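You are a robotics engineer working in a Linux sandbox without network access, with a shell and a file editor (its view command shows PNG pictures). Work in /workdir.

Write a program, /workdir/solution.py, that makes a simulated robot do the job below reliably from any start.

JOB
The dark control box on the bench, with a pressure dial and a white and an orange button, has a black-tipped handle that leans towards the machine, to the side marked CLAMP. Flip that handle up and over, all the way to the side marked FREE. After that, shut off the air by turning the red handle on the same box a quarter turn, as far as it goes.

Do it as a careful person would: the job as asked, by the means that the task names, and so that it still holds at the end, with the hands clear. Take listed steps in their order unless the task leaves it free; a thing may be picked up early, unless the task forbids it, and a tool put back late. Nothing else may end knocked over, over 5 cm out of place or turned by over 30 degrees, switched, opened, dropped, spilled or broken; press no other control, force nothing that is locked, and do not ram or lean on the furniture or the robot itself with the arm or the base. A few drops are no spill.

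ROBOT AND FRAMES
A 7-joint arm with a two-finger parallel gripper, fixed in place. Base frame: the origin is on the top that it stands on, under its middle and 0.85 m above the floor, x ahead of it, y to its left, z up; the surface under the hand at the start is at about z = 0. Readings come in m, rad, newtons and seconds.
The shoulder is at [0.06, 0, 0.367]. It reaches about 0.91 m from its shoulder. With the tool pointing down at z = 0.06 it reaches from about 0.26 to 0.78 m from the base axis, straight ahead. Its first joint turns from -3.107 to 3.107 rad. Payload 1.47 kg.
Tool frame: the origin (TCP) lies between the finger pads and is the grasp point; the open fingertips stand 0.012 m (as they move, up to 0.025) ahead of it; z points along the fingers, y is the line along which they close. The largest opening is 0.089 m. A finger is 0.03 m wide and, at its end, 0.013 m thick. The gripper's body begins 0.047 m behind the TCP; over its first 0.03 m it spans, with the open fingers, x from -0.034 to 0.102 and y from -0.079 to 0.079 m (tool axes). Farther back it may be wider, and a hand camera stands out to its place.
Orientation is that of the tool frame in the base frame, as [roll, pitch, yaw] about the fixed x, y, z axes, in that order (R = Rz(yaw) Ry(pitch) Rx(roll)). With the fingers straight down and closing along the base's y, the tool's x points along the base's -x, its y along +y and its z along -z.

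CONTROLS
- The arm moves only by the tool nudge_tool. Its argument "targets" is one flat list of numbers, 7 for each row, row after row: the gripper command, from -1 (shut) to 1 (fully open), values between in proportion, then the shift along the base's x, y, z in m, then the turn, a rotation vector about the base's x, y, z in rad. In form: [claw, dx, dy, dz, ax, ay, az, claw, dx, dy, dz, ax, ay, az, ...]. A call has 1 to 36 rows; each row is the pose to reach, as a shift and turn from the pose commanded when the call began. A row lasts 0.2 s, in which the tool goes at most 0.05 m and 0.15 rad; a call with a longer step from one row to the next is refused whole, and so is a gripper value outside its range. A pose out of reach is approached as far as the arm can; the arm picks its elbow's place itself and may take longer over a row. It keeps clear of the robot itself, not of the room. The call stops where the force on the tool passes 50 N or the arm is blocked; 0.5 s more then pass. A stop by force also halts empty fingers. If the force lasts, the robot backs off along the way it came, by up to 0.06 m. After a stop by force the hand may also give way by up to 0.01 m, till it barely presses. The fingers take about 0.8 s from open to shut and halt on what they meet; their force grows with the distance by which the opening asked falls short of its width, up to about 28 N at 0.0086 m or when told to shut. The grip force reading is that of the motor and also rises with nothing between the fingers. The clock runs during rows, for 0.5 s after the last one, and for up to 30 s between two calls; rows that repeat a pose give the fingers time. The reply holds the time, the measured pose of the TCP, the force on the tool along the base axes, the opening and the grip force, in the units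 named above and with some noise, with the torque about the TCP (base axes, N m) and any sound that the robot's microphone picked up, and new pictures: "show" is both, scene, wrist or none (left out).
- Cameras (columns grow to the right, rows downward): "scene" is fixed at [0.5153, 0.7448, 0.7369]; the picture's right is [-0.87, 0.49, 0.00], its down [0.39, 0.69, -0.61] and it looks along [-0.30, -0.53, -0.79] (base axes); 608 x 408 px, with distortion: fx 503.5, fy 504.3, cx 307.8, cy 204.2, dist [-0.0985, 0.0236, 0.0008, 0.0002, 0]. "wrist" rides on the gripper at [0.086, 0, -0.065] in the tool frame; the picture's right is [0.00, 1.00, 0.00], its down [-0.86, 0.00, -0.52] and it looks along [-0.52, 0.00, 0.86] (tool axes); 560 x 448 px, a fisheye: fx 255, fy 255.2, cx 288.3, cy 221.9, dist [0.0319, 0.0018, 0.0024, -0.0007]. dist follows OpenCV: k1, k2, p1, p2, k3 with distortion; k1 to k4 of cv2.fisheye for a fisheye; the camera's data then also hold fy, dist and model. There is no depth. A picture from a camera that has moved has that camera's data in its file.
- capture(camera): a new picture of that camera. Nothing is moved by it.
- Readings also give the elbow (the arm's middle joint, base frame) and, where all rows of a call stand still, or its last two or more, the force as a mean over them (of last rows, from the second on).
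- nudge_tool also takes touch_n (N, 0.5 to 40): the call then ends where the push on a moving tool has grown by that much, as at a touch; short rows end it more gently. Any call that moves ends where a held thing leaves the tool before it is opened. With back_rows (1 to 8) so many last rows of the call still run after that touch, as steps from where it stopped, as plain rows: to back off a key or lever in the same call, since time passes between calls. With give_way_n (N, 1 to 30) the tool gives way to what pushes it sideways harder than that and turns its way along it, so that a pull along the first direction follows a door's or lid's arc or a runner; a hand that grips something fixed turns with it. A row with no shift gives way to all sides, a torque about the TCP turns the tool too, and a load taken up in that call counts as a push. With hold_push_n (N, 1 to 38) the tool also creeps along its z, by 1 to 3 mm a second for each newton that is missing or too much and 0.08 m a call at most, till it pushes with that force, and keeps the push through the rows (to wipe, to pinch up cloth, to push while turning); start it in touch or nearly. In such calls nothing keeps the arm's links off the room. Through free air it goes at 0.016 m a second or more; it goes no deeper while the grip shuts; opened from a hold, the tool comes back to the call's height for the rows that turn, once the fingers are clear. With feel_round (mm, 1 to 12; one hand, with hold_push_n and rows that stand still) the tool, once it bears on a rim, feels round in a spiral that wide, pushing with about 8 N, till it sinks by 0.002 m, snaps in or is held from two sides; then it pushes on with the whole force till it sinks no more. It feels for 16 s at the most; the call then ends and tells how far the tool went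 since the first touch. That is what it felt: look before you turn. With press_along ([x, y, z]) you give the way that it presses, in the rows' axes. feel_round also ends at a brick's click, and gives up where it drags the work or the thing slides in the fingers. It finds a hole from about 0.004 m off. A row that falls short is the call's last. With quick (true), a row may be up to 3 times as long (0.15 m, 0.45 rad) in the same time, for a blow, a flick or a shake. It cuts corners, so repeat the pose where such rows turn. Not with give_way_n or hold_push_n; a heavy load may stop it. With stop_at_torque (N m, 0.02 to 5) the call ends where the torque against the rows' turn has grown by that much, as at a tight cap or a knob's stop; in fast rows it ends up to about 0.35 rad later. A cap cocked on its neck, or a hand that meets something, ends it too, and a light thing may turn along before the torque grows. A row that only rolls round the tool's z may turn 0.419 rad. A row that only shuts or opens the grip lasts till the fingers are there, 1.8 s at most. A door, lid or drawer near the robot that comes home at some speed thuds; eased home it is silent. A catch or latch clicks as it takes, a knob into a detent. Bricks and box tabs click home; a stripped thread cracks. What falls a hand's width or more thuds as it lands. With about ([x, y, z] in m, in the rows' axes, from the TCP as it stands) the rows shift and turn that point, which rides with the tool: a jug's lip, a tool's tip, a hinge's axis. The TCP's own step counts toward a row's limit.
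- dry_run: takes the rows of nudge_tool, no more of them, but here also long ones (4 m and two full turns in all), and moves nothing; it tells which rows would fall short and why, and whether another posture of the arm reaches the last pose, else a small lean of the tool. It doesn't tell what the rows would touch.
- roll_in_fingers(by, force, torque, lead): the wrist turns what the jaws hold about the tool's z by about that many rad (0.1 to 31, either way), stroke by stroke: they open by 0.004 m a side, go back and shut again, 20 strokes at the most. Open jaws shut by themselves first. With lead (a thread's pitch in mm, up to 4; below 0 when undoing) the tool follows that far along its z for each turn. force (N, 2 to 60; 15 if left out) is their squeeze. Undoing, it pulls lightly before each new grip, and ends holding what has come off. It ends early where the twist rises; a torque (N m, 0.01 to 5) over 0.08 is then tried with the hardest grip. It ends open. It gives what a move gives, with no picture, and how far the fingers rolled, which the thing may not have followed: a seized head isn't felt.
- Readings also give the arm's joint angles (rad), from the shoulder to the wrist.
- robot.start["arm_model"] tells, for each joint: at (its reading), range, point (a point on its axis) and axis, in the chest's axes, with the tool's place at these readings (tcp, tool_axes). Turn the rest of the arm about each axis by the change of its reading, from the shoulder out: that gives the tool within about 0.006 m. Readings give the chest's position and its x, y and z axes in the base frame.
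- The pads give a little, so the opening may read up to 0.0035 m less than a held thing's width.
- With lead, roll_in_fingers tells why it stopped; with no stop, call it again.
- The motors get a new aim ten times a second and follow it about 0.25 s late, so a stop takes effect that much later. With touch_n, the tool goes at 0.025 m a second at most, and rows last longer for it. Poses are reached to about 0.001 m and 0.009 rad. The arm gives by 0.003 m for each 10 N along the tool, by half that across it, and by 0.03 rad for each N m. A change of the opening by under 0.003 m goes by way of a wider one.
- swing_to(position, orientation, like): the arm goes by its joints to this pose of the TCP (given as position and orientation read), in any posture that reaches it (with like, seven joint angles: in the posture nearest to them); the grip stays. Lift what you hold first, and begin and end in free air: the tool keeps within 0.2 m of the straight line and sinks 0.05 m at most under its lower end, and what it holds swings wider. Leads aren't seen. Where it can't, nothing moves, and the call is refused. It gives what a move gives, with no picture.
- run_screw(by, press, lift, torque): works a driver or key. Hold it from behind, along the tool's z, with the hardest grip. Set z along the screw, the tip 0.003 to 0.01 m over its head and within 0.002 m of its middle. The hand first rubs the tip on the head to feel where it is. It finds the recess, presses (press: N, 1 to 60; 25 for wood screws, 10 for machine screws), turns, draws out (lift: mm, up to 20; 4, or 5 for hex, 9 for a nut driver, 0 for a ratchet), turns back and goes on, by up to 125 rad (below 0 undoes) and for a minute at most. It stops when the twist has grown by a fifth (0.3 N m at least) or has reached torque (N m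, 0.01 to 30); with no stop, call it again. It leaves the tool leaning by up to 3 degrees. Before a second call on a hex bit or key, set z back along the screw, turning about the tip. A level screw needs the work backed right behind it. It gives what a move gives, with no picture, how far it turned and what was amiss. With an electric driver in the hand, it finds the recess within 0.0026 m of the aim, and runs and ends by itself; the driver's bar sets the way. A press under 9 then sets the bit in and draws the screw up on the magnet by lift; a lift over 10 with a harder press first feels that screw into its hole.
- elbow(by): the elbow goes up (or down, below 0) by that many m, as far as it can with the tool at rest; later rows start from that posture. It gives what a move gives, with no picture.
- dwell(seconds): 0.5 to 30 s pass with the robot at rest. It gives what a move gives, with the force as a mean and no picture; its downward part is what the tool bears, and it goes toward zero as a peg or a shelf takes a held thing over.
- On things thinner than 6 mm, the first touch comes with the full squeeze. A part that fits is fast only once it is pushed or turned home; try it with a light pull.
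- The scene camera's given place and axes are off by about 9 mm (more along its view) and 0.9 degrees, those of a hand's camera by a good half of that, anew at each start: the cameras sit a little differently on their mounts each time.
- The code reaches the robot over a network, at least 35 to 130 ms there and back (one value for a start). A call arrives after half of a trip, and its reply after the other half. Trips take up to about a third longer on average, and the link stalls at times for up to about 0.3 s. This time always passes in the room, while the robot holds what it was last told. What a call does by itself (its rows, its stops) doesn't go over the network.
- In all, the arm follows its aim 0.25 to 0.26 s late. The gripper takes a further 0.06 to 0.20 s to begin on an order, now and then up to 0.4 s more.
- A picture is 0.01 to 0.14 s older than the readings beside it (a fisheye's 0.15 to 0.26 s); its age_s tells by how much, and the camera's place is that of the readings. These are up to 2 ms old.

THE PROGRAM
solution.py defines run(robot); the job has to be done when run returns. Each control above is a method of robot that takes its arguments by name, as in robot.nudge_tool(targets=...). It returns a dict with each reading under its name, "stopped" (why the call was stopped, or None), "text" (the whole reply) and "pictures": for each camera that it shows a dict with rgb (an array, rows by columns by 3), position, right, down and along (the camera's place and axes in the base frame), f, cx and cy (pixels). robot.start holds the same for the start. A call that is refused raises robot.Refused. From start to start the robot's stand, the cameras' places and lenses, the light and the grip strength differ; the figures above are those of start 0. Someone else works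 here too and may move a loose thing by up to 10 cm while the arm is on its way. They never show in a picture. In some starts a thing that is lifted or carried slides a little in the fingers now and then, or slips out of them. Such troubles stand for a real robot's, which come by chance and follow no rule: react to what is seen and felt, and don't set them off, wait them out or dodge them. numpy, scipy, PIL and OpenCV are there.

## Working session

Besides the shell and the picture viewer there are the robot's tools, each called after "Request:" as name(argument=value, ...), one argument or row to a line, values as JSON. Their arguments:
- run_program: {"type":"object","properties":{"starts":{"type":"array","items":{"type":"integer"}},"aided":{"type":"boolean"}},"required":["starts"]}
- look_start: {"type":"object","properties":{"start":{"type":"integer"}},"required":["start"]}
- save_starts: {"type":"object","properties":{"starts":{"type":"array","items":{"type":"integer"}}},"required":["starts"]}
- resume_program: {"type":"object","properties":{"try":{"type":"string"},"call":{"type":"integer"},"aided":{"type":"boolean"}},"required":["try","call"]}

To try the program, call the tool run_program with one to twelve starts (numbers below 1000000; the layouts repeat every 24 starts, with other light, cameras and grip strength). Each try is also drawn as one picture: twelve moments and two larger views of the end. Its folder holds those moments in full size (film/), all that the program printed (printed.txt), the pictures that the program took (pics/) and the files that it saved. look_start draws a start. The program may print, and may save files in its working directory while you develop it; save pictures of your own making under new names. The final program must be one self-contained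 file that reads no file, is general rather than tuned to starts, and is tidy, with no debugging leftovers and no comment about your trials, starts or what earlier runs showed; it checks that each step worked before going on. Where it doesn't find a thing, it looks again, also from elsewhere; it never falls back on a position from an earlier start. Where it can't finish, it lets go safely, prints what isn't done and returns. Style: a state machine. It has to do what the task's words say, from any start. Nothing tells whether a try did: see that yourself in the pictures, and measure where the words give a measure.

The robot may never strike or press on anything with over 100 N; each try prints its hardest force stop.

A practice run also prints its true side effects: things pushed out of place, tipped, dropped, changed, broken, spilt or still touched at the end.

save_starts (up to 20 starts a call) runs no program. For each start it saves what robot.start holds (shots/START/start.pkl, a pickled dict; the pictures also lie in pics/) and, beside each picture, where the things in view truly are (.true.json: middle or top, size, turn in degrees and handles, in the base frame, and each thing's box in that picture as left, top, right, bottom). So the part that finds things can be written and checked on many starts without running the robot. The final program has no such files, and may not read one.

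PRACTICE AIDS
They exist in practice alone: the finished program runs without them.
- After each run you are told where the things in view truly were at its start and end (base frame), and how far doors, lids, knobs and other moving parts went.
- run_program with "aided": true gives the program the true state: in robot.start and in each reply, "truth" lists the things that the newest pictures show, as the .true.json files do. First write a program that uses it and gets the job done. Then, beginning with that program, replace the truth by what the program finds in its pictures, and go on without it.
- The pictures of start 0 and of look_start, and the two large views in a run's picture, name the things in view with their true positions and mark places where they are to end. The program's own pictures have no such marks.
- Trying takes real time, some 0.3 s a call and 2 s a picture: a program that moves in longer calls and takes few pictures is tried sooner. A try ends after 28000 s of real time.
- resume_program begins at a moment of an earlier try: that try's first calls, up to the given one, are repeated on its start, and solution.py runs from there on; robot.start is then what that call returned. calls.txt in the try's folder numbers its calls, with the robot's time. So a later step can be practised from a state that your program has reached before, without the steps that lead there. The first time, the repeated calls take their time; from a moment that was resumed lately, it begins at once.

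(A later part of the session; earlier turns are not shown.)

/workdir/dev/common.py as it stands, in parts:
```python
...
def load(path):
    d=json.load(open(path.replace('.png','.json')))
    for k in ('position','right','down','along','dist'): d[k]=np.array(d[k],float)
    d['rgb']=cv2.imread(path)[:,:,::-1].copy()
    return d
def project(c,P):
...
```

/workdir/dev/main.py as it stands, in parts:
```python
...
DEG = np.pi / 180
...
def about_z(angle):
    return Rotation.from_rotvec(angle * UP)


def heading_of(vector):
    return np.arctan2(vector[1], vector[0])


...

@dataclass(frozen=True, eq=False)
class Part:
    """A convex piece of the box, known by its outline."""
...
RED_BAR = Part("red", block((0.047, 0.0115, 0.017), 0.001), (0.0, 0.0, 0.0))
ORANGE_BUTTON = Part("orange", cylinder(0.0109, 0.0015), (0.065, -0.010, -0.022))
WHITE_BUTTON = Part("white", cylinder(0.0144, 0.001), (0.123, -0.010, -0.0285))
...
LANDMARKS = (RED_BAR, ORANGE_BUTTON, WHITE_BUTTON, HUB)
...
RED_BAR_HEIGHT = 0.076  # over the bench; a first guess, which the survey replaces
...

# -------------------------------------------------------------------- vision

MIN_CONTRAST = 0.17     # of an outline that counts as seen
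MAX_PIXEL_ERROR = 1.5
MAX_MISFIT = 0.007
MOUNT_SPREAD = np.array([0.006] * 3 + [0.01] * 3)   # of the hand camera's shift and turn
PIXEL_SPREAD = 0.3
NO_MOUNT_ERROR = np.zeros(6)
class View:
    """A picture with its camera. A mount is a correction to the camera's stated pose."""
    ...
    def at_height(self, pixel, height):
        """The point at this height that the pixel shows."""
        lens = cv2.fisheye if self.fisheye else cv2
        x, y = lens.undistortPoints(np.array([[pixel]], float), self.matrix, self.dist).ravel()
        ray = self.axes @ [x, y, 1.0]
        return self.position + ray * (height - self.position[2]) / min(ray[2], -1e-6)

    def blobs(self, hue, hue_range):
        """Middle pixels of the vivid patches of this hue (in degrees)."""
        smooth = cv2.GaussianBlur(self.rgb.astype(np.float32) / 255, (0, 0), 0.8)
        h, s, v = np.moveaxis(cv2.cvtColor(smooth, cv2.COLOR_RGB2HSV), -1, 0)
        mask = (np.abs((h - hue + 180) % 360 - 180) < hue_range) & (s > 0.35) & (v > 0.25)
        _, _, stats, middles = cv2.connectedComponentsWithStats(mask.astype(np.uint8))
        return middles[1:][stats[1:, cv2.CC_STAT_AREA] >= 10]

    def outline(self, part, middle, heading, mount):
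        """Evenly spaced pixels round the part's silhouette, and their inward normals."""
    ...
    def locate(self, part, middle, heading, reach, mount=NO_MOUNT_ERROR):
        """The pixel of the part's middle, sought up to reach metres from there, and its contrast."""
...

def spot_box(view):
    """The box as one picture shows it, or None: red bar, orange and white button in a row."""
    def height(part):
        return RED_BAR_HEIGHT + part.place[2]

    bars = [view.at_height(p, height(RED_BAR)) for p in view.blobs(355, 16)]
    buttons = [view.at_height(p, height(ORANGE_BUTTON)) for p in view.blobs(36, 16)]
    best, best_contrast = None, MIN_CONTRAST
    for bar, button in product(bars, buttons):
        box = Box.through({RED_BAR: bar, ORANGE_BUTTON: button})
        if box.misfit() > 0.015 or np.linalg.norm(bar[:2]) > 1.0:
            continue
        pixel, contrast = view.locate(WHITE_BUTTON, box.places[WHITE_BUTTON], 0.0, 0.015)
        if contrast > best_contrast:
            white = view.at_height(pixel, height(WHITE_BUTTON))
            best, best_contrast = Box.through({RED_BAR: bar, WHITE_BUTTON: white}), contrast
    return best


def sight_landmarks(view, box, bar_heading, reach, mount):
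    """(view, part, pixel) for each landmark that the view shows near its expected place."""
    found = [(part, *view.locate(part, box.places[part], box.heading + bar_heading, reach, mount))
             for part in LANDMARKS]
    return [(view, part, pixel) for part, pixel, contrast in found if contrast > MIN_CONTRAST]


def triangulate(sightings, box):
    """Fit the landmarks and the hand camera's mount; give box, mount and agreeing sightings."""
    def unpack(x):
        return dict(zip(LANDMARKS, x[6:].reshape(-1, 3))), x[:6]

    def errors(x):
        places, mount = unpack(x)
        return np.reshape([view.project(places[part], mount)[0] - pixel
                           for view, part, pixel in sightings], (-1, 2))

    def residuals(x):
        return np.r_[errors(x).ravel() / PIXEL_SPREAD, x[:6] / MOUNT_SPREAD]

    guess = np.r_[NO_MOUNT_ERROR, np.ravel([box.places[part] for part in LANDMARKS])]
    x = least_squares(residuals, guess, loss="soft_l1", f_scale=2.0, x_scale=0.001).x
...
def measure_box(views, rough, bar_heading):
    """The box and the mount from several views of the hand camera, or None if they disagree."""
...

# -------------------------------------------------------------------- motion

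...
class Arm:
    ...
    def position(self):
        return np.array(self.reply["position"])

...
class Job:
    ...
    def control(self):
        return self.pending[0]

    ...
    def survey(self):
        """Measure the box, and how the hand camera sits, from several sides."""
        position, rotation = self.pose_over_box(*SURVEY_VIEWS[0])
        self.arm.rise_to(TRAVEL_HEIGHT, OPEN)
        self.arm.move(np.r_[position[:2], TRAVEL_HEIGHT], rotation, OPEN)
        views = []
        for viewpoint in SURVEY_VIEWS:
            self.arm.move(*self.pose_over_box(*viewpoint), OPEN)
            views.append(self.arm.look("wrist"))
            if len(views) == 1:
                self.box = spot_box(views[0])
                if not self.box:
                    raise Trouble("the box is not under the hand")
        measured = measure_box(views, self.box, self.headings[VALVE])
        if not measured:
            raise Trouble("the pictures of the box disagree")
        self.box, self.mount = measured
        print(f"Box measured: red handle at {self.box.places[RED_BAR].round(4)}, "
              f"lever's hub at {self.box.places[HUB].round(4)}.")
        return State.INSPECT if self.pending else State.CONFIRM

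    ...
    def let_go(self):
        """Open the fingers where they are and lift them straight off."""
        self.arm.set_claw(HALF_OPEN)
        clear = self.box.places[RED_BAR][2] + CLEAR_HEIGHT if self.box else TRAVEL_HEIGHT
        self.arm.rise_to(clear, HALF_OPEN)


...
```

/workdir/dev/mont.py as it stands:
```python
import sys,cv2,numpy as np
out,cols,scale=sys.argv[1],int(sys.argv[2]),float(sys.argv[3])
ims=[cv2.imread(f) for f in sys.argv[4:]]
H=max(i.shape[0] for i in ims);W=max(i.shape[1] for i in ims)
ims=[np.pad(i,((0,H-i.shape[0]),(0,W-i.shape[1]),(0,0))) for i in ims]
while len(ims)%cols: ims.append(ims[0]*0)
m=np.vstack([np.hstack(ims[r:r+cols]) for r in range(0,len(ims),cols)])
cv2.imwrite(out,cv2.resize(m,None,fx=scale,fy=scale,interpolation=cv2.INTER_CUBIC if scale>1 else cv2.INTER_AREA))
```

Request:
run_program(
  starts=[0,11,18],
)

```text
start 0: the program ran to its end; ended at 188 s after 102 calls; force stops 0; side effects: none; picture: runs/009_start0/film.png
truly, at the start (base frame, m): clamp lever middle [0.452, 0.463, 0.075], turned to 60.0 degrees (shut 0.0, open 60.0); air valve middle [0.215, 0.475, 0.075], turned to 90.0 degrees (shut 0.0, open 90.0); gauge lift lever middle [0.058, 0.395, 0.192], turned to -0.0 degrees (shut 0.0, open 55.0); load tilt button middle [0.28, 0.465, 0.053], slid to -0.0 (shut 0.0, open 0.004); level button middle [0.338, 0.465, 0.053], slid to -0.0 (shut 0.0, open 0.004); gauge plunger middle [0.01, 0.42, 0.104], slid to -0.0 (shut 0.0, open 0.025); rejected bracket middle [0.115, 0.355, 0.018], turned -82.0 degrees; height comparator middle [0.01, 0.445, 0.125], turned -90.0 degrees; undrilled bracket middle [0.338, 0.24, 0.022], turned -4.0 degrees; drilled bracket middle [0.106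, 0.238, 0.022], turned -2.0 degrees; finished parts tray middle [0.17, 0.2, 0.012], turned -90.0 degrees; gauge block middle [0.015, 0.295, 0.015], turned 0.0 degrees; undrilled bracket middle [0.4, 0.238, 0.022], turned 1.0 degrees; undrilled bracket middle [0.338, 0.159, 0.022], turned 3.0 degrees; drilled bracket middle [0.106, 0.16, 0.022], turned 3.0 degrees; gauge block middle [-0.04, 0.295, 0.02], turned 0.0 degrees
truly, at the end (base frame, m): clamp lever middle [0.422, 0.463, 0.075], turned to -0.0 degrees (shut 0.0, open 60.0); air valve middle [0.215, 0.475, 0.075], turned to 0.0 degrees (shut 0.0, open 90.0); pressure gauge needle middle [0.302, 0.509, 0.085], turned to -119.4 degrees (shut -121.0, open 121.0); level button middle [0.338, 0.465, 0.053], slid to -0.0 (shut 0.0, open 0.004); load tilt button middle [0.28, 0.465, 0.053], slid to -0.0 (shut 0.0, open 0.004); undrilled bracket middle [0.338, 0.24, 0.022], turned -4.0 degrees; gauge lift lever middle [0.058, 0.395, 0.192], turned to -0.0 degrees (shut 0.0, open 55.0); undrilled bracket middle [0.4, 0.238, 0.022], turned 1.0 degrees; undrilled bracket middle [0.462, 0.239, 0.022], turned -3.0 degrees; rejected bracket middle [0.115, 0.355, 0.018], turned -82.0 degrees; blank parts tray middle [0.4, 0.2, 0.012], turned -90.0 degrees; undrilled bracket middle [0.338, 0.159, 0.022], turned 3.0 degrees; undrilled bracket middle [0.4, 0.16, 0.022], turned -1.0 degrees; finished parts tray middle [0.17, 0.2, 0.012], turned -90.0 degrees; gauge plunger middle [0.01, 0.42, 0.104], slid to -0.0 (shut 0.0, open 0.025); first gripper left jaw middle [0.575, 0.316, 0.013], slid to 0.0 (shut 0.0, open 0.005)
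truly, parts that move: clamp lever turns from 0 (shut) to 60 (open) degrees: 60 at the start, -0 to 60 on the way, -0 at the end; air valve turns from 0 (shut) to 90 (open) degrees: 90 at the start, -0 to 90 on the way, 0 at the end; gauge lift lever turns from 0 (shut) to 55 (open) degrees: -0 at the start, -0 to -0 on the way, -0 at the end; load tilt button slides from 0 (shut) to 4 (open) mm: -0 at the start, -0 to -0 on the way, -0 at the end; level button slides from 0 (shut) to 4 (open) mm: -0 at the start, -0 to -0 on the way, -0 at the end; gauge plunger slides from 0 (shut) to 25 (open) mm: -0 at the start, -0 to -0 on the way, -0 at the end; first gripper left jaw slides from 0 (shut) to 5 (open) mm: 0 at the start, 0 to 0 on the way, 0 at the end; first gripper right jaw slides from 0 (shut) to 5 (open) mm: 0 at the start, 0 to 0 on the way, 0 at the end
case recover
find 1 [True, True] [0.2254 0.4166 0.3119]
Box measured: red handle at [0.2154 0.4749 0.0761], lever's hub at [0.4361 0.4894 0.069 ].
The black-tipped lever is 61.0 degrees from its goal.
GRIP: injected at the grip
find 2 [True, True] [0.3201 0.3172 0.3512]
Box measured: red handle at [0.2154 0.4748 0.0762], lever's hub at [0.4367 0.4897 0.0686].
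The black-tipped lever is 60.5 degrees from its goal.
The black-tipped lever is 30.5 degrees from its goal.
The black-tipped lever is 0.3 degrees from its goal.
The red handle is 90.0 degrees from its goal.
SWING: injected half way
find 3 [False, True] [0.4436 0.0803 0.3508]
Box measured: red handle at [0.2132 0.4749 0.0741], lever's hub at [0.4388 0.4901 0.0661].
The red handle is 43.5 degrees from its goal.
INSPECT: the red handle is not to be seen
find 4 [False, True] [ 0.367  -0.2605  0.3494]
Box measured: red handle at [0.2142 0.4748 0.0752], lever's hub at [0.4377 0.4897 0.0675].
The red handle is -0.0 degrees from its goal.
The black-tipped lever is -0.5 degrees from its goal.
The red handle is 0.2 degrees from its goal.
Done: the lever is at FREE and the air is shut off.

start 11: the program ran to its end; ended at 88 s after 53 calls; force stops 0; side effects: none; picture: runs/009_start11/film.png
truly, at the start (base frame, m): clamp lever middle [0.502, 0.463, 0.075], turned to 60.0 degrees (shut 0.0, open 60.0); air valve middle [0.265, 0.475, 0.075], turned to 90.0 degrees (shut 0.0, open 90.0); gauge lift lever middle [0.108, 0.395, 0.192], turned to -0.0 degrees (shut 0.0, open 55.0); gauge plunger middle [0.06, 0.42, 0.104], slid to -0.0 (shut 0.0, open 0.025); height comparator middle [0.06, 0.445, 0.125], turned -90.0 degrees; tool holder middle [-0.175, 0.475, 0.125], turned 0.0 degrees; gauge block middle [0.01, 0.295, 0.02], turned 0.0 degrees; gauge block middle [0.065, 0.295, 0.015], turned 0.0 degrees; rubber stamp middle [-0.15, 0.34, 0.039], turned 0.0 degrees; sponge middle [-0.08, 0.225, 0.016]; rejected bracket middle [0.165, 0.355, 0.018], turned -82.0 degrees; tool holder middle [-0.26, 0.475, 0.13], turned 0.0 degrees; drilled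 bracket middle [0.156, 0.238, 0.022], turned -2.0 degrees; chip brush middle [-0.012, 0.155, 0.008], turned 0.0 degrees; drilled bracket middle [0.156, 0.16, 0.022], turned 3.0 degrees; finished parts tray middle [0.22, 0.2, 0.012], turned -90.0 degrees
truly, at the end (base frame, m): clamp lever middle [0.472, 0.463, 0.075], turned to -0.0 degrees (shut 0.0, open 60.0); air valve middle [0.265, 0.475, 0.075], turned to 0.0 degrees (shut 0.0, open 90.0); pressure gauge needle middle [0.352, 0.509, 0.085], turned to -119.4 degrees (shut -121.0, open 121.0); level button middle [0.388, 0.465, 0.053], slid to -0.0 (shut 0.0, open 0.004); load tilt button middle [0.33, 0.465, 0.053], slid to -0.0 (shut 0.0, open 0.004); undrilled bracket middle [0.388, 0.24, 0.022], turned -4.0 degrees; gauge lift lever middle [0.108, 0.395, 0.192], turned to -0.0 degrees (shut 0.0, open 55.0); undrilled bracket middle [0.45, 0.238, 0.022], turned 1.0 degrees; undrilled bracket middle [0.512, 0.239, 0.022], turned -3.0 degrees; rejected bracket middle [0.165, 0.355, 0.018], turned -82.0 degrees; blank parts tray middle [0.45, 0.2, 0.012], turned -90.0 degrees; undrilled bracket middle [0.388, 0.159, 0.022], turned 3.0 degrees; undrilled bracket middle [0.45, 0.16, 0.022], turned -1.0 degrees; finished parts tray middle [0.22, 0.2, 0.012], turned -90.0 degrees; gauge plunger middle [0.06, 0.42, 0.104], slid to -0.0 (shut 0.0, open 0.025); first gripper left jaw middle [0.625, 0.316, 0.013], slid to 0.0 (shut 0.0, open 0.005)
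truly, parts that move: clamp lever turns from 0 (shut) to 60 (open) degrees: 60 at the start, -0 to 60 on the way, -0 at the end; air valve turns from 0 (shut) to 90 (open) degrees: 90 at the start, -0 to 90 on the way, 0 at the end; gauge lift lever turns from 0 (shut) to 55 (open) degrees: -0 at the start, -0 to -0 on the way, -0 at the end; gauge plunger slides from 0 (shut) to 25 (open) mm: -0 at the start, -0 to -0 on the way, -0 at the end; load tilt button slides from 0 (shut) to 4 (open) mm: -0 at the start, -0 to -0 on the way, -0 at the end; level button slides from 0 (shut) to 4 (open) mm: -0 at the start, -0 to -0 on the way, -0 at the end; second gripper left jaw slides from 0 (shut) to 5 (open) mm: 0 at the start, 0 to 0 on the way, 0 at the end; second gripper right jaw slides from 0 (shut) to 5 (open) mm: 0 at the start, 0 to 0 on the way, 0 at the end
case blind
find 1 [True, False] [-0.001   0.377   0.2586]
find 2 [True, True] [0.3213 0.3182 0.348 ]
find 3 [False, True] [0.442  0.0786 0.351 ]
find 4 [False, True] [ 0.3687 -0.2576  0.3503]
find 5 [False, True] [0.4409 0.0795 0.3491]
find 6 [True, True] [0.2273 0.3902 0.35  ]
Box measured: red handle at [0.2656 0.4752 0.0767], lever's hub at [0.4866 0.4892 0.0687].
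The black-tipped lever is 61.0 degrees from its goal.
The black-tipped lever is 0.3 degrees from its goal.
The red handle is 90.0 degrees from its goal.
The red handle is 0.2 degrees from its goal.
The black-tipped lever is 0.0 degrees from its goal.
The red handle is -0.0 degrees from its goal.
Done: the lever is at FREE and the air is shut off.

start 18: the program ran to its end; ended at 146 s after 82 calls; force stops 0; side effects: none; picture: runs/009_start18/film.png
truly, at the start (base frame, m): clamp lever middle [0.552, 0.463, 0.075], turned to 60.0 degrees (shut 0.0, open 60.0); air valve middle [0.315, 0.475, 0.075], turned to 90.0 degrees (shut 0.0, open 90.0); undrilled bracket middle [0.438, 0.159, 0.022], turned 3.0 degrees; undrilled bracket middle [0.5, 0.16, 0.022], turned -1.0 degrees; undrilled bracket middle [0.562, 0.158, 0.022], turned 4.0 degrees; blank parts tray middle [0.5, 0.2, 0.012], turned -90.0 degrees; second gripper left jaw middle [0.675, 0.124, 0.013], slid to 0.0 (shut 0.0, open 0.005); undrilled bracket middle [0.5, 0.238, 0.022], turned 1.0 degrees; undrilled bracket middle [0.438, 0.24, 0.022], turned -4.0 degrees; undrilled bracket middle [0.562, 0.239, 0.022], turned -3.0 degrees; second gripper right jaw middle [0.705, 0.124, 0.013], slid to 0.0 (shut 0.0, open 0.005); finished parts tray middle [0.27, 0.2, 0.012], turned -90.0 degrees; drilled bracket middle [0.206, 0.16, 0.022], turned 3.0 degrees; double gripper middle [0.676, 0.22, 0.023], turned -90.0 degrees; undrilled bracket middle [0.785, 0.14, 0.018], turned -72.0 degrees; drilled bracket middle [0.206, 0.238, 0.022], turned -2.0 degrees
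truly, at the end (base frame, m): clamp lever middle [0.552, 0.463, 0.075], turned to 58.9 degrees (shut 0.0, open 60.0); air valve middle [0.315, 0.475, 0.075], turned to 90.0 degrees (shut 0.0, open 90.0); level button middle [0.438, 0.465, 0.053], slid to -0.0 (shut 0.0, open 0.004); pressure gauge needle middle [0.411, 0.509, 0.094], turned to 24.0 degrees (shut -121.0, open 121.0); first gripper left jaw middle [0.675, 0.316, 0.013], slid to 0.0 (shut 0.0, open 0.005); load tilt button middle [0.38, 0.465, 0.053], slid to -0.0 (shut 0.0, open 0.004); first gripper right jaw middle [0.705, 0.316, 0.013], slid to 0.0 (shut 0.0, open 0.005); undrilled bracket middle [0.562, 0.239, 0.022], turned -3.0 degrees; undrilled bracket middle [0.5, 0.238, 0.022], turned 1.0 degrees; undrilled bracket middle [0.438, 0.24, 0.022], turned -4.0 degrees; double gripper middle [0.676, 0.22, 0.023], turned -90.0 degrees; blank parts tray middle [0.5, 0.2, 0.012], turned -90.0 degrees; undrilled bracket middle [0.562, 0.158, 0.022], turned 4.0 degrees; undrilled bracket middle [0.5, 0.16, 0.022], turned -1.0 degrees; undrilled bracket middle [0.438, 0.159, 0.022], turned 3.0 degrees; second gripper left jaw middle [0.675, 0.124, 0.013], slid to 0.0 (shut 0.0, open 0.005)
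truly, parts that move: clamp lever turns from 0 (shut) to 60 (open) degrees: 60 at the start, 58.9 to 60 on the way, 58.9 at the end; air valve turns from 0 (shut) to 90 (open) degrees: 90 at the start, 90 to 90 on the way, 90 at the end; second gripper left jaw slides from 0 (shut) to 5 (open) mm: 0 at the start, 0 to 0 on the way, 0 at the end; second gripper right jaw slides from 0 (shut) to 5 (open) mm: 0 at the start, 0 to 0 on the way, 0 at the end; level button slides from 0 (shut) to 4 (open) mm: -0 at the start, -0 to -0 on the way, -0 at the end; load tilt button slides from 0 (shut) to 4 (open) mm: -0 at the start, -0 to -0 on the way, -0 at the end; gauge lift lever turns from 0 (shut) to 55 (open) degrees: -0 at the start, -0 to -0 on the way, -0 at the end; first gripper left jaw slides from 0 (shut) to 5 (open) mm: 0 at the start, 0 to 0 on the way, 0 at the end
case giveup
find 1 [True, False] [ 0.462  -0.0276  0.2669]
Box measured: red handle at [0.3148 0.4752 0.0763], lever's hub at [0.5363 0.4903 0.0681].
The black-tipped lever is 60.5 degrees from its goal.
GRIP: injected at the grip
find 2 [True, True] [0.321  0.3193 0.3501]
Box measured: red handle at [0.3147 0.475  0.0764], lever's hub at [0.5363 0.4899 0.0684].
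The black-tipped lever is 60.5 degrees from its goal.
GRIP: injected at the grip
find 3 [False, True] [0.442  0.0772 0.3513]
Box measured: red handle at [0.3147 0.4755 0.076 ], lever's hub at [0.537  0.4901 0.0673].
The black-tipped lever is 59.8 degrees from its goal.
GRIP: injected at the grip
find 4 [False, True] [ 0.3687 -0.2574  0.3506]
Box measured: red handle at [0.3122 0.4752 0.0744], lever's hub at [0.54   0.4916 0.0644].
The black-tipped lever is 57.0 degrees from its goal.
GRIP: injected at the grip
Not done: flip the lever from CLAMP to FREE; shut off the air.
```

```bash
cd /workdir && cat dev/common.py; cat > dev/surveys.py <<'E'
import sys,glob; sys.path.insert(0,'dev')
import numpy as np, json
from common import load
def surveys(pattern):
    for d in sorted(glob.glob(pattern)):
        fs=sorted(glob.glob(d+'/pics/*_wrist.png'))
        hs=[]
        for f in fs:
            r=json.load(open(f[:-4]+'.json'))['right']; hs.append((np.degrees(np.arctan2(r[1],r[0]))+90)%360)
        for i in range(1,len(fs)-3):
            if np.abs(np.array(hs[i:i+4])-[180,100,90,25]).max()<7:
                yield d[5:]+':'+fs[i].split('/')[-1][:3], fs[i:i+4], fs[i+4:]
if __name__=='__main__':
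    for n,fs,rest in surveys('runs/00[5-9]*'): print(n,[f.split('/')[-1][:3] for f in fs],[json.load(open(f[:-4]+'.json')).get('age_s') for f in fs])
E
python3 dev/surveys.py; ls runs/009_start0/pics | grep png | tr '\n' ' '
```

```text
import json, cv2, numpy as np
def load(path):
    d=json.load(open(path.replace('.png','.json')))
    for k in ('position','right','down','along','dist'): d[k]=np.array(d[k],float)
    d['rgb']=cv2.imread(path)[:,:,::-1].copy()
    return d
def project(c,P):
    q=(P-c['position'])@np.array([c['right'],c['down'],c['along']]).T
    k=c['dist']
    if c['model']=='fisheye':
        r=np.hypot(q[...,0],q[...,1]); th=np.arctan2(r,q[...,2]); t2=th*th
        s=th*(1+t2*(k[0]+t2*(k[1]+t2*(k[2]+t2*k[3]))))/np.maximum(r,1e-9)
        x,y=q[...,0]*s,q[...,1]*s
    else:
        a,b=q[...,0]/q[...,2],q[...,1]/q[...,2]; r2=a*a+b*b; s=1+r2*(k[0]+r2*(k[1]+r2*k[4]))
        x=a*s+2*k[2]*a*b+k[3]*(r2+2*a*a); y=b*s+k[2]*(r2+2*b*b)+2*k[3]*a*b
    return np.stack([c['f']*x+c['cx'],c['fy']*y+c['cy']],-1)
def ortho(c,x0,x1,y0,y1,z,res=0.0005):
    X,Y=np.meshgrid(np.arange(x0,x1,res),np.arange(y1,y0,-res))
    uv=project(c,np.stack([X,Y,X*0+z],-1)).astype(np.float32)
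    return cv2.remap(c['rgb'],uv[...,0],uv[...,1],cv2.INTER_CUBIC)
005_start18:005 ['005', '008', '010', '013'] [0.22, 0.216, 0.199, 0.211]
005_start33:005 ['005', '007', '010', '012'] [0.228, 0.205, 0.226, 0.204]
005_start6:005 ['005', '008', '010', '013'] [0.18, 0.181, 0.167, 0.177]
006_start6:005 ['005', '008', '010', '013'] [0.18, 0.167, 0.157, 0.181]
007_start11:005 ['005', '008', '010', '013'] [0.182, 0.196, 0.207, 0.208]
007_start16:005 ['005', '007', '010', '012'] [0.186, 0.207, 0.195, 0.196]
007_start25:004 ['004', '006', '009', '011'] [0.216, 0.212, 0.217, 0.238]
007_start6:005 ['005', '008', '010', '013'] [0.163, 0.157, 0.163, 0.164]
008_start11:005 ['005', '008', '010', '013'] [0.206, 0.185, 0.21, 0.198]
008_start18:005 ['005', '008', '010', '013'] [0.22, 0.216, 0.219, 0.218]
008_start41:005 ['005', '007', '010', '012'] [0.193, 0.165, 0.173, 0.175]
009_start0:005 ['005', '007', '010', '012'] [0.186, 0.192, 0.185, 0.183]
009_start0:029 ['029', '032', '034', '037'] [0.172, 0.189, 0.195, 0.173]
009_start0:083 ['083', '086', '088', '090'] [0.201, 0.195, 0.2, 0.195]
009_start0:114 ['114', '117', '119', '121'] [0.17, 0.173, 0.179, 0.2]
009_start11:020 ['020', '023', '025', '028'] [0.192, 0.185, 0.19, 0.201]
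009_start18:005 ['005', '008', '010', '013'] [0.223, 0.225, 0.214, 0.194]
009_start18:031 ['031', '034', '036', '039'] [0.208, 0.196, 0.199, 0.219]
009_start18:058 ['058', '060', '063', '065'] [0.225, 0.22, 0.226, 0.216]
009_start18:084 ['084', '086', '088', '091'] [0.221, 0.213, 0.208, 0.201]
000_scene.png 000_wrist.png 005_wrist.png 007_wrist.png 010_wrist.png 012_wrist.png 015_wrist.png 025_wrist.png 026_scene.png 029_wrist.png 032_wrist.png 034_wrist.png 037_wrist.png 040_wrist.png 050_wrist.png 063_wrist.png 066_wrist.png 079_wrist.png 080_scene.png 083_wrist.png 086_wrist.png 088_wrist.png 090_wrist.png 093_wrist.png 105_wrist.png 110_wrist.png 111_scene.png 114_wrist.png 117_wrist.png 119_wrist.png 121_wrist.png 124_wrist.png 126_wrist.png 
```

```bash
cd /workdir && cat > dev/test_fit2.py <<'E'
import sys,time; sys.path.insert(0,'dev')
import numpy as np, main as S
from common import load
from surveys import surveys
np.set_printoptions(precision=1,suppress=True,linewidth=220)
BAR={'009_start0:083':-44,'009_start0:114':-90}
for n,fs,rest in surveys(sys.argv[1]):
    V=[S.View(load(f)) for f in fs]; t=time.time(); bh=BAR.get(n,0)*S.DEG
    box,m=S.measure_box(V,S.spot_box(V[0]),bh); t=time.time()-t
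    v=box.places[S.RED_BAR]; x=0.215+round((v[0]-0.215)/0.05)*0.05
    e=[];c=[]
    for view in V:
        for p in S.LANDMARKS:
            px,k=view.locate(p,box.places[p],box.heading+bh,0.005,m); e.append(np.hypot(*(px-view.project(box.places[p],m)[0]))); c.append(k)
    print(f'{n:18}',(v-[x,0.475,0.076])*1000,(box.places[S.HUB]-[x+0.222,0.49,0.068])*1000,f'h={box.heading/S.DEG:.2f} err={np.mean(e):.2f}/{max(e):.2f} minc={min(c):.2f} t={t:.1f}',m*1000)
E
python3 dev/test_fit2.py 'runs/00[5-9]*'; python3 dev/mont.py /tmp/m.png 2 1.3 runs/009_start0/pics/093_wrist.png runs/009_start0/pics/105_wrist.png runs/009_start0/pics/124_wrist.png runs/009_start0/pics/126_wrist.png
```

```text
005_start18:005    [-1.3  0.3 -1.3] [ 1.2  0.8 -2.4] h=0.08 err=0.14/0.32 minc=0.24 t=1.9 [ 6.6  0.2  1.5  2.6  7.5 -5. ]
005_start33:005    [-0.7  0.6 -1.3] [ 0.9  0.7 -1.6] h=0.00 err=0.13/0.22 minc=0.31 t=1.4 [ 0.3 -0.9 -3.1  6.4  2.3 -2. ]
005_start6:005     [-0.  -0.3 -0.8] [ 0.5  0.6 -0.9] h=0.22 err=0.12/0.22 minc=0.26 t=2.3 [  6.3   1.9  -1.    7.1 -11.4  -2.8]
006_start6:005     [-0.2 -0.3 -1.1] [ 0.2  0.6 -0.7] h=0.22 err=0.14/0.22 minc=0.25 t=2.1 [  6.9   1.7  -0.8   6.  -13.5  -3.8]
007_start11:005    [-1.7 -0.1 -1.1] [ 1.5  0.3 -1.4] h=0.03 err=0.20/0.71 minc=0.27 t=2.6 [-3.6 -4.3  8.   3.5 -6.9  3.4]
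007_start16:005    [ 0.6  0.1 -0.1] [ 0.4 -0.2 -0.3] h=-0.07 err=0.20/0.36 minc=0.26 t=2.7 [ -1.3  -1.1   1.7 -14.9   0.5   1.3]
007_start25:004    [-0.   0.2 -0.2] [-0.3  0.5 -0.5] h=0.10 err=0.11/0.41 minc=0.26 t=2.7 [ 2.2  3.3  5.9  8.2  5.  -0.3]
007_start6:005     [-0.7 -0.2 -1.6] [ 0.8  0.8 -1.7] h=0.22 err=0.16/0.61 minc=0.25 t=2.3 [  7.    1.8  -1.2   6.8 -14.1  -3.9]
008_start11:005    [-1.4 -0.  -0.9] [ 1.4  0.1 -1.1] h=-0.03 err=0.24/0.98 minc=0.27 t=2.5 [-3.8 -4.2  8.2  4.  -6.6  4.4]
008_start18:005    [-0.8  0.  -0.5] [-0.2  0.5 -0.9] h=0.13 err=0.16/0.32 minc=0.24 t=2.9 [ 6.9  0.6  2.4  3.7  6.5 -6.2]
008_start41:005    [ 0.   0.8 -0.9] [ 1.  -0.4 -0.9] h=-0.33 err=0.15/0.22 minc=0.25 t=2.9 [ 4.3  6.2 -0.6 12.1 -3.6 -4.2]
009_start0:005     [ 0.4 -0.1  0.1] [-0.9 -0.6  1. ] h=-0.09 err=0.13/0.28 minc=0.27 t=2.9 [-1.3  2.2  9.6  3.4  0.5  1.1]
009_start0:029     [ 0.4 -0.2  0.2] [-0.3 -0.3  0.6] h=-0.01 err=0.13/0.30 minc=0.27 t=2.6 [-1.3  2.3  9.3  2.8  1.5  0. ]
009_start0:083     [-1.4 -0.2 -1.4] [ 1.4 -0.  -1.5] h=-0.01 err=0.12/0.22 minc=0.28 t=2.9 [-1.9  3.2  8.2  6.9  2.9  1.4]
009_start0:114     [-1.  -0.2 -1. ] [ 1.  -0.2 -0.9] h=-0.04 err=0.12/0.22 minc=0.27 t=2.7 [-2.1  2.8  8.4  5.2  3.9  1.9]
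009_start11:020    [0.6 0.2 0.7] [-0.4 -0.8  0.7] h=-0.24 err=0.23/0.54 minc=0.26 t=2.7 [ -2.8  -4.9  10.1   0.  -10.7   6.8]
009_start18:005    [-0.2  0.2  0.3] [-0.7  0.3  0.1] h=0.03 err=0.12/0.30 minc=0.24 t=2.7 [ 7.   0.4  2.6  2.8  5.3 -4.7]
009_start18:031    [-0.3 -0.   0.4] [-0.7 -0.1  0.4] h=-0.01 err=0.13/0.22 minc=0.25 t=2.5 [ 6.6  0.4  2.3  2.   6.5 -3.7]
009_start18:058    [-0.3  0.5 -0. ] [ 0.   0.1 -0.7] h=-0.10 err=0.11/0.32 minc=0.25 t=2.6 [ 6.3  0.1  2.2  1.8  7.4 -1.6]
009_start18:084    [-2.8  0.2 -1.6] [ 3.   1.6 -3.6] h=0.26 err=0.27/0.50 minc=0.24 t=2.7 [ 7.6  2.4 -1.4  9.6  5.7 -7.8]
```

View /tmp/m.png

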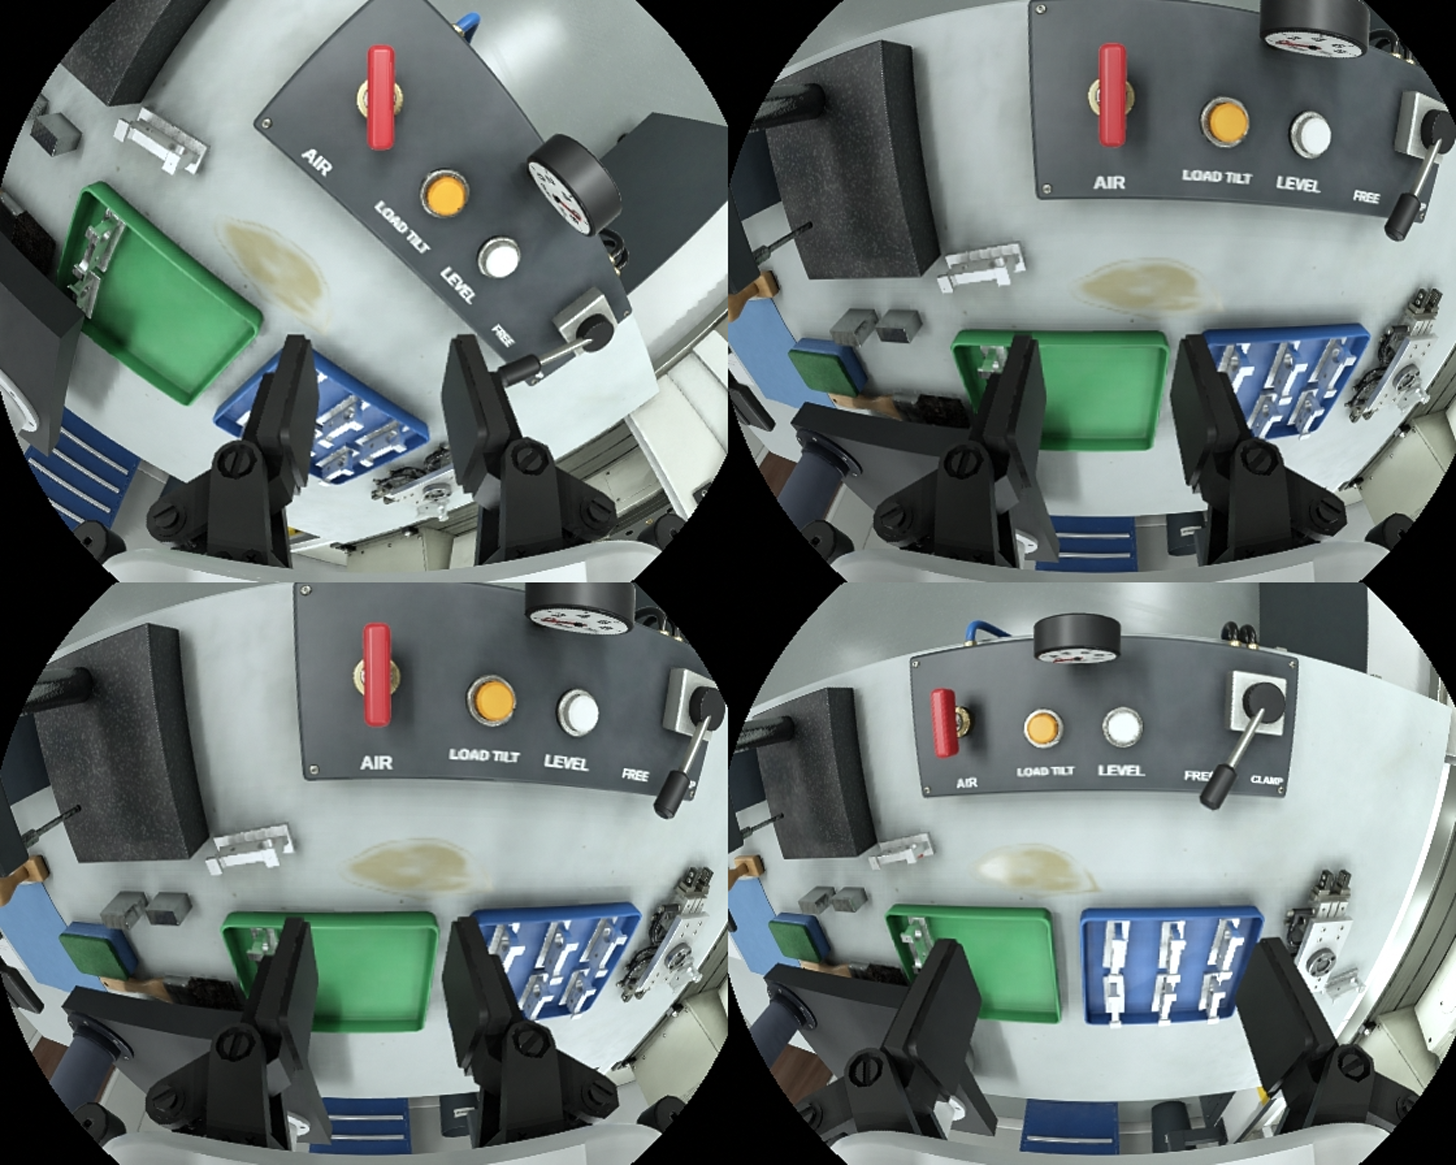

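```bash
cd /workdir && cp dev/main.py dev/main_v2.py && python3 - <<'E'
p='dev/main.py'; s=open(p).read()
def rep(a,b):
    global s
    assert s.count(a)==1,(a,s.count(a)); s=s.replace(a,b)
def between(a,b,new):
    global s
    i=s.index(a); j=s.index(b,i); s=s[:i]+new+s[j:]
between('@dataclass\nclass Box:','# -------------------------------------------------------------------- vision','''@dataclass(frozen=True)
class Box:
    """The box's frame in the base frame."""
    origin: np.ndarray
    heading: float

    @classmethod
    def through(cls, bar, part, place):
        """The box with its red bar here and this other landmark towards that place."""
        return cls(bar, heading_of(place - bar) - heading_of(part.place))

    def point(self, offset):
        return self.origin + about_z(self.heading).apply(offset)

    def middle(self, landmark):
        return self.point(landmark.place)

    def handle_middle(self, control, heading):
        return self.point(control.pivot.place + about_z(heading).apply(control.handle.place))


''')
rep("MAX_MISFIT = 0.007\n","")
between('def spot_box(view):','# -------------------------------------------------------------------- motion','''def spot_box(view):
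    """The box as one picture shows it, or None: red bar, orange and white button in a row."""
    def height(part):
        return RED_BAR_HEIGHT + part.place[2]

    bars = [view.at_height(p, height(RED_BAR)) for p in view.blobs(355, 16)]
    buttons = [view.at_height(p, height(ORANGE_BUTTON)) for p in view.blobs(36, 16)]
    best, best_contrast = None, MIN_CONTRAST
    for bar, button in product(bars, buttons):
        box = Box.through(bar, ORANGE_BUTTON, button)
        misfit = np.linalg.norm(box.middle(ORANGE_BUTTON) - button)
        if misfit > 0.015 or np.linalg.norm(bar[:2]) > 1.0:
            continue
        pixel, contrast = view.locate(WHITE_BUTTON, box.middle(WHITE_BUTTON), 0.0, 0.015)
        if contrast > best_contrast:
            white = view.at_height(pixel, height(WHITE_BUTTON))
            best, best_contrast = Box.through(bar, WHITE_BUTTON, white), contrast
    return best


def sight_landmarks(view, box, bar_heading, reach, mount):
    """(view, part, pixel) for each landmark that the view shows near its expected place."""
    found = [(part, *view.locate(part, box.middle(part), box.heading + bar_heading, reach, mount))
             for part in LANDMARKS]
    return [(view, part, pixel) for part, pixel, contrast in found if contrast > MIN_CONTRAST]


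def fit_box(sightings, rough):
    """Fit the box and the hand camera's mount; give both, and the sightings that agree."""
    def unpack(x):
        return Box(x[:3], x[3]), x[4:]

    def errors(box, mount):
        return np.reshape([view.project(box.middle(part), mount)[0] - pixel
                           for view, part, pixel in sightings], (-1, 2))

    def residuals(x):
        box, mount = unpack(x)
        return np.r_[errors(box, mount).ravel() / PIXEL_SPREAD, mount / MOUNT_SPREAD]

    guess = np.r_[rough.origin, rough.heading, NO_MOUNT_ERROR]
    box, mount = unpack(least_squares(residuals, guess, loss="soft_l1", f_scale=2.0, x_scale=0.001).x)
    agreeing = [s for s, e in zip(sightings, errors(box, mount)) if np.hypot(*e) < MAX_PIXEL_ERROR]
    return box, mount, agreeing


def measure_box(views, rough, bar_heading):
    """The box and the mount from several views of the hand camera, or None if they disagree."""
    sightings = [s for view in views for s in
                 sight_landmarks(view, spot_box(view) or rough, bar_heading, 0.02, NO_MOUNT_ERROR)]
    box, mount, agreeing = fit_box(sightings, rough)
    for _ in range(2):
        if np.linalg.norm(box.origin - rough.origin) > 0.05:
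            return None
        sightings = [s for view in views
                     for s in sight_landmarks(view, box, bar_heading, 0.005, mount)]
        box, mount, agreeing = fit_box(sightings, box)
    counts = Counter(part for _, part, _ in agreeing)
    return (box, mount) if min(counts[part] for part in LANDMARKS) >= 3 else None


def measure_heading(view, box, mount, control):
    """The handle's heading in the box's frame, or None if it isn't seen."""
    pivot = box.middle(control.pivot)

    def contrast(heading):
        pixel, _ = view.locate(control.pivot, pivot, box.heading + heading, 0.004, mount)
        rim, inward = view.outline(control.handle, box.handle_middle(control, heading),
                                   box.heading + heading, mount)
        return view.contrast(control.handle.cue, rim + pixel - view.project(pivot, mount), inward)

    coarse = max(np.arange(control.goal - 10 * DEG, control.start + 11 * DEG, 2 * DEG), key=contrast)
    heading = max(coarse + np.linspace(-1.5, 1.5, 13) * DEG, key=contrast)
    return heading if contrast(heading) > MIN_CONTRAST else None


''')
s=s.replace('self.box.places[RED_BAR].round(4)','self.box.origin.round(4)').replace('self.box.places[RED_BAR][2]','self.box.origin[2]')
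import re
s=re.sub(r'self\.box\.places\[([^\]]+)\]',r'self.box.middle(\1)',s)
assert '.places' not in s
open(p,'w').write(s)
E
cat > dev/test_fit2.py <<'E'
import sys,time; sys.path.insert(0,'dev')
import numpy as np, main as S
from common import load
from surveys import surveys
np.set_printoptions(precision=1,suppress=True,linewidth=220)
BAR={'009_start0:083':-44,'009_start0:114':-90}
E=[]
for n,fs,rest in surveys(sys.argv[1]):
    V=[S.View(load(f)) for f in fs]; t=time.time(); bh=BAR.get(n,0)*S.DEG
    box,m=S.measure_box(V,S.spot_box(V[0]),bh); t=time.time()-t
    v=box.origin; x=0.215+round((v[0]-0.215)/0.05)*0.05
    e=[];c=[]
    for view in V:
        for p in S.LANDMARKS:
            px,k=view.locate(p,box.middle(p),box.heading+bh,0.005,m); e.append(np.hypot(*(px-view.project(box.middle(p),m)[0]))); c.append(k)
    E.append(np.reshape(e,(4,4)))
    print(f'{n:18}',(v-[x,0.475,0.076])*1000,(box.middle(S.HUB)-[x+0.222,0.49,0.068])*1000,f'h={box.heading/S.DEG:.2f} err={np.mean(e):.2f}/{max(e):.2f} minc={min(c):.2f} t={t:.1f}',m*1000)
np.set_printoptions(precision=2); print(np.mean(E,0))
E
python3 dev/test_fit2.py 'runs/00[5-9]*'
```

```text
005_start18:005    [-0.5  0.  -0.4] [-0.5  0.  -0.4] h=-0.01 err=0.21/0.42 minc=0.25 t=2.4 [ 7.3 -0.2  2.7  0.6  3.9 -5.1]
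005_start33:005    [-0.   0.4 -0.5] [-0.   0.4 -0.5] h=-0.02 err=0.17/0.36 minc=0.31 t=2.4 [ 0.8 -0.9 -2.2  6.4  0.3 -2.5]
005_start6:005     [ 0.1 -0.3 -0.4] [ 0.   0.4 -0.4] h=0.17 err=0.19/0.32 minc=0.26 t=2.4 [  7.5   1.9  -0.7   7.  -15.7  -4. ]
006_start6:005     [-0.1 -0.3 -0.5] [-0.1  0.4 -0.5] h=0.20 err=0.18/0.40 minc=0.25 t=2.3 [  7.7   1.9  -0.5   6.9 -16.5  -4.7]
007_start11:005    [-0.3 -0.1  0.3] [-0.3 -0.4  0.3] h=-0.09 err=0.28/1.00 minc=0.27 t=2.4 [ -2.2  -4.5   9.5   2.6 -12.4   3.5]
007_start16:005    [ 0.2  0.  -0.3] [ 0.3 -0.3 -0.3] h=-0.09 err=0.26/0.60 minc=0.26 t=2.3 [ -0.5  -0.8   1.6 -14.   -2.7   0.7]
007_start25:004    [-0.5  0.2 -0.5] [-0.5  0.5 -0.5] h=0.08 err=0.18/0.61 minc=0.26 t=2.8 [ 2.9  3.3  5.8  7.9  2.4 -1.1]
007_start6:005     [-0.1 -0.2 -0.5] [-0.1  0.4 -0.5] h=0.16 err=0.18/0.54 minc=0.25 t=2.6 [  7.3   2.   -0.5   7.7 -15.6  -3.8]
008_start11:005    [-0.3 -0.1  0.3] [-0.3 -0.6  0.3] h=-0.11 err=0.33/1.30 minc=0.27 t=2.5 [ -2.4  -4.2   9.6   3.8 -12.1   3.6]
008_start18:005    [-0.7 -0.  -0.3] [-0.7  0.3 -0.3] h=0.08 err=0.19/0.42 minc=0.24 t=2.4 [ 7.5  0.6  2.7  3.7  3.9 -6.4]
008_start41:005    [ 0.3  0.6 -0.4] [ 0.4 -0.7 -0.4] h=-0.33 err=0.19/0.45 minc=0.25 t=2.5 [ 5.2  5.9 -0.1 11.2 -7.  -5.3]
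009_start0:005     [-0.1 -0.2 -0.2] [-0.1 -0.4 -0.2] h=-0.06 err=0.15/0.42 minc=0.27 t=2.3 [-0.9  2.7  9.2  5.  -0.9  0.2]
009_start0:029     [ 0.  -0.3  0.2] [ 0.  -0.3  0.2] h=0.00 err=0.18/0.30 minc=0.27 t=2.6 [-0.5  2.8  9.1  4.9 -1.7 -1.2]
009_start0:083     [-0.1 -0.4 -0. ] [-0.1 -0.5 -0. ] h=-0.05 err=0.17/0.41 minc=0.28 t=2.6 [-1.   3.2  9.4  7.2 -0.5  0.8]
009_start0:114     [-0.  -0.2  0. ] [ 0.  -0.5  0. ] h=-0.08 err=0.14/0.28 minc=0.27 t=2.5 [-1.6  2.8  9.3  5.1  2.   2.1]
009_start11:020    [-0.2  0.2  0.3] [-0.1 -0.7  0.3] h=-0.22 err=0.32/0.85 minc=0.26 t=2.8 [ -1.7  -4.7   9.5   0.9 -15.    4.8]
009_start18:005    [-0.7  0.2 -0.1] [-0.7  0.3 -0.1] h=0.03 err=0.16/0.36 minc=0.24 t=2.7 [ 7.3  0.4  2.4  2.7  4.1 -5.6]
009_start18:031    [-0.7 -0.   0.3] [-0.7 -0.1  0.3] h=-0.01 err=0.20/0.51 minc=0.25 t=3.0 [ 7.4  0.5  2.1  2.   3.7 -4.7]
009_start18:058    [-0.5  0.4 -0.2] [-0.5 -0.2 -0.2] h=-0.16 err=0.20/0.45 minc=0.25 t=3.0 [ 7.3  0.2  2.5  1.9  3.5 -2.1]
009_start18:084    [-0.6 -0.4  0.6] [-0.7  0.3  0.6] h=0.19 err=0.31/0.81 minc=0.25 t=2.6 [ 8.   1.5  1.4  6.3  2.2 -8.9]
[[0.22 0.18 0.35 0.18]
 [0.2  0.24 0.39 0.17]
 [0.22 0.16 0.19 0.17]
 [0.13 0.18 0.16 0.22]]
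```

```bash
cd /workdir && python3 - <<'E'
p='dev/main.py'; s=open(p).read()
def rep(a,b):
    global s
    assert s.count(a)==1,(a,s.count(a)); s=s.replace(a,b)
rep('''    counts = Counter(part for _, part, _ in agreeing)
    return (box, mount) if min(counts[part] for part in LANDMARKS) >= 3 else None
''','''    return (box, mount) if agreeing >= MIN_AGREEING * len(views) * len(LANDMARKS) else None
''')
rep('''    box, mount = unpack(least_squares(residuals, guess, loss="soft_l1", f_scale=2.0, x_scale=0.001).x)
    agreeing = [s for s, e in zip(sightings, errors(box, mount)) if np.hypot(*e) < MAX_PIXEL_ERROR]
    return box, mount, agreeing
''','''    fit = least_squares(residuals, guess, loss="soft_l1", f_scale=2.0, x_scale=0.001)
    box, mount = unpack(fit.x)
    return box, mount, np.sum(np.linalg.norm(errors(box, mount), axis=1) < MAX_PIXEL_ERROR)
''')
rep("give both, and the sightings that agree.","give both, and how many sightings agree.")
rep("MAX_PIXEL_ERROR = 1.5\n","MAX_PIXEL_ERROR = 2.0   # of a sighting that agrees with the fitted box\nMIN_AGREEING = 0.75     # share of all sightings that there could be\n")
rep('''    coarse = max(np.arange(control.goal - 10 * DEG, control.start + 11 * DEG, 2 * DEG), key=contrast)
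''','''    coarse = max(np.arange(control.goal - 6 * DEG, control.start + 7 * DEG, 2 * DEG), key=contrast)
''')
open(p,'w').write(s)
E
cat > dev/test_head.py <<'E'
import sys,time; sys.path.insert(0,'dev')
import numpy as np, main as S
from common import load
from surveys import surveys
from multiprocessing import Pool
BAR={'009_start0:083':-44,'009_start0:114':-90}
def prof(view,box,mount,c,hs):
    pivot=box.middle(c.pivot); out=[]
    for h in hs:
        px,_=view.locate(c.pivot,pivot,box.heading+h,0.004,mount)
        rim,inw=view.outline(c.handle,box.handle_middle(c,h),box.heading+h,mount)
        out.append(view.contrast(c.handle.cue,rim+px-view.project(pivot,mount),inw))
    return np.array(out)
def one(a):
    n,fs,rest=a
    V=[S.View(load(f)) for f in fs]; box,m=S.measure_box(V,S.spot_box(V[0]),BAR.get(n,0)*S.DEG)
    o=[]
    for f in rest:
        v=S.View(load(f)); z=v.position[2]
        if abs(z-0.306)<0.006 and abs(v.axes[0,0]-1)<0.01 and abs(v.position[0]-box.point(S.BOX_MIDDLE)[0])<0.01 and f==rest[-1]: cs=S.CONTROLS
        elif z<0.26: cs=[S.LEVER if v.position[0]-box.origin[0]>0.11 else S.VALVE]
        else: break
        for c in cs:
            t=time.time(); h=S.measure_heading(v,box,m,c); t=time.time()-t
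            if h is None: o.append(f'{c.name[0]} NONE'); continue
            hs=np.arange(c.goal-6*S.DEG,c.start+7*S.DEG,2*S.DEG); p=prof(v,box,m,c,hs)
            o.append(f'{c.name[0]} {(h-c.goal)/S.DEG:5.1f} {prof(v,box,m,c,[h])[0]:.2f}/{p[abs(hs-h)>12*S.DEG].max():.2f}')
    return f'{n:16}'+' | '.join(o)+f' t={t:.1f}'
if __name__=='__main__':
    with Pool(4) as P:
        for r in P.imap(one,list(surveys(sys.argv[1]))): print(r)
E
python3 dev/test_head.py 'runs/00[5-9]*'
```

```text
005_start18:005 b  60.0 0.33/0.04 | b   0.3 0.32/0.04 | r  89.8 0.34/0.13 | r  -0.5 0.32/0.14 | b   0.3 0.29/0.08 | r   0.0 0.30/0.21 t=2.3
005_start33:005 b  60.0 0.40/0.03 | b   0.0 0.39/0.04 | r  89.8 0.39/0.13 | r  -0.2 0.39/0.17 | b  -0.3 0.38/0.10 | r   0.3 0.34/0.22 t=2.4
005_start6:005  b  60.0 0.34/0.04 | b   1.0 0.33/0.05 | r  90.0 0.34/0.16 | r   0.0 0.34/0.16 | b   0.8 0.30/0.07 | r   0.0 0.30/0.22 t=2.3
006_start6:005  b  60.3 0.34/0.04 | b   1.0 0.33/0.05 | r  89.8 0.35/0.14 | r   0.0 0.34/0.16 | b   0.8 0.31/0.08 | r   0.0 0.31/0.23 t=2.4
007_start11:005 b  60.0 0.32/0.04 | b   0.0 0.30/0.05 | r  90.5 0.32/0.14 | r   0.3 0.32/0.15 | b  -0.3 0.29/0.07 | r   0.3 0.31/0.21 t=2.1
007_start16:005 b  59.8 0.34/0.04 | b  -0.3 0.32/0.04 | r  90.0 0.34/0.17 | r   0.5 0.35/0.16 | b  -0.3 0.32/0.09 | r  -0.2 0.32/0.23 t=2.4
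007_start25:004 b  60.0 0.33/0.04 | b   0.0 0.31/0.05 | r  89.8 0.34/0.13 | r   0.3 0.33/0.14 | b  -0.5 0.31/0.08 | r   0.5 0.31/0.21 t=2.3
007_start6:005  b  60.0 0.34/0.05 | b   0.0 0.33/0.04 | r  90.0 0.35/0.16 | r   0.0 0.35/0.16 | b  -0.3 0.31/0.07 | r   0.0 0.31/0.23 t=2.1
008_start11:005 b  60.0 0.31/0.04 | b   0.0 0.30/0.05 | r  89.5 0.32/0.13 | r   0.3 0.33/0.15 | b  -0.3 0.28/0.10 | r   0.3 0.29/0.20 t=2.3
008_start18:005 b  60.0 0.33/0.04 | b   0.0 0.31/0.05 | r  90.0 0.34/0.15 | r   0.3 0.33/0.14 | b  -0.3 0.30/0.08 | r   0.3 0.30/0.21 t=2.4
008_start41:005 b  60.0 0.32/0.04 | b   0.0 0.31/0.05 | r  90.3 0.33/0.15 | r   0.0 0.33/0.15 | b  -0.3 0.31/0.05 | r   0.0 0.31/0.22 t=2.4
009_start0:005  b  59.8 0.33/0.04 t=1.7
009_start0:029  b  59.8 0.33/0.04 | b  30.0 0.34/0.04 | b   0.0 0.32/0.04 | r  90.0 0.34/0.14 t=2.5
009_start0:083  r  44.8 0.36/0.14 | r  -0.2 0.34/0.15 t=2.3
009_start0:114  r   0.0 0.34/0.14 | b  -0.3 0.33/0.09 | r   0.3 0.31/0.20 t=1.7
009_start11:020 b  60.0 0.33/0.05 | b   0.0 0.30/0.06 | r  90.0 0.32/0.15 | r   0.0 0.33/0.15 | b  -0.3 0.28/0.08 | r   0.3 0.29/0.20 t=1.1
009_start18:005 b  60.0 0.33/0.04 t=1.7
009_start18:031 b  60.0 0.32/0.03 t=2.0
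009_start18:058 b  59.8 0.33/0.04 t=1.5
009_start18:084 b  59.8 0.32/0.03 t=1.6
```

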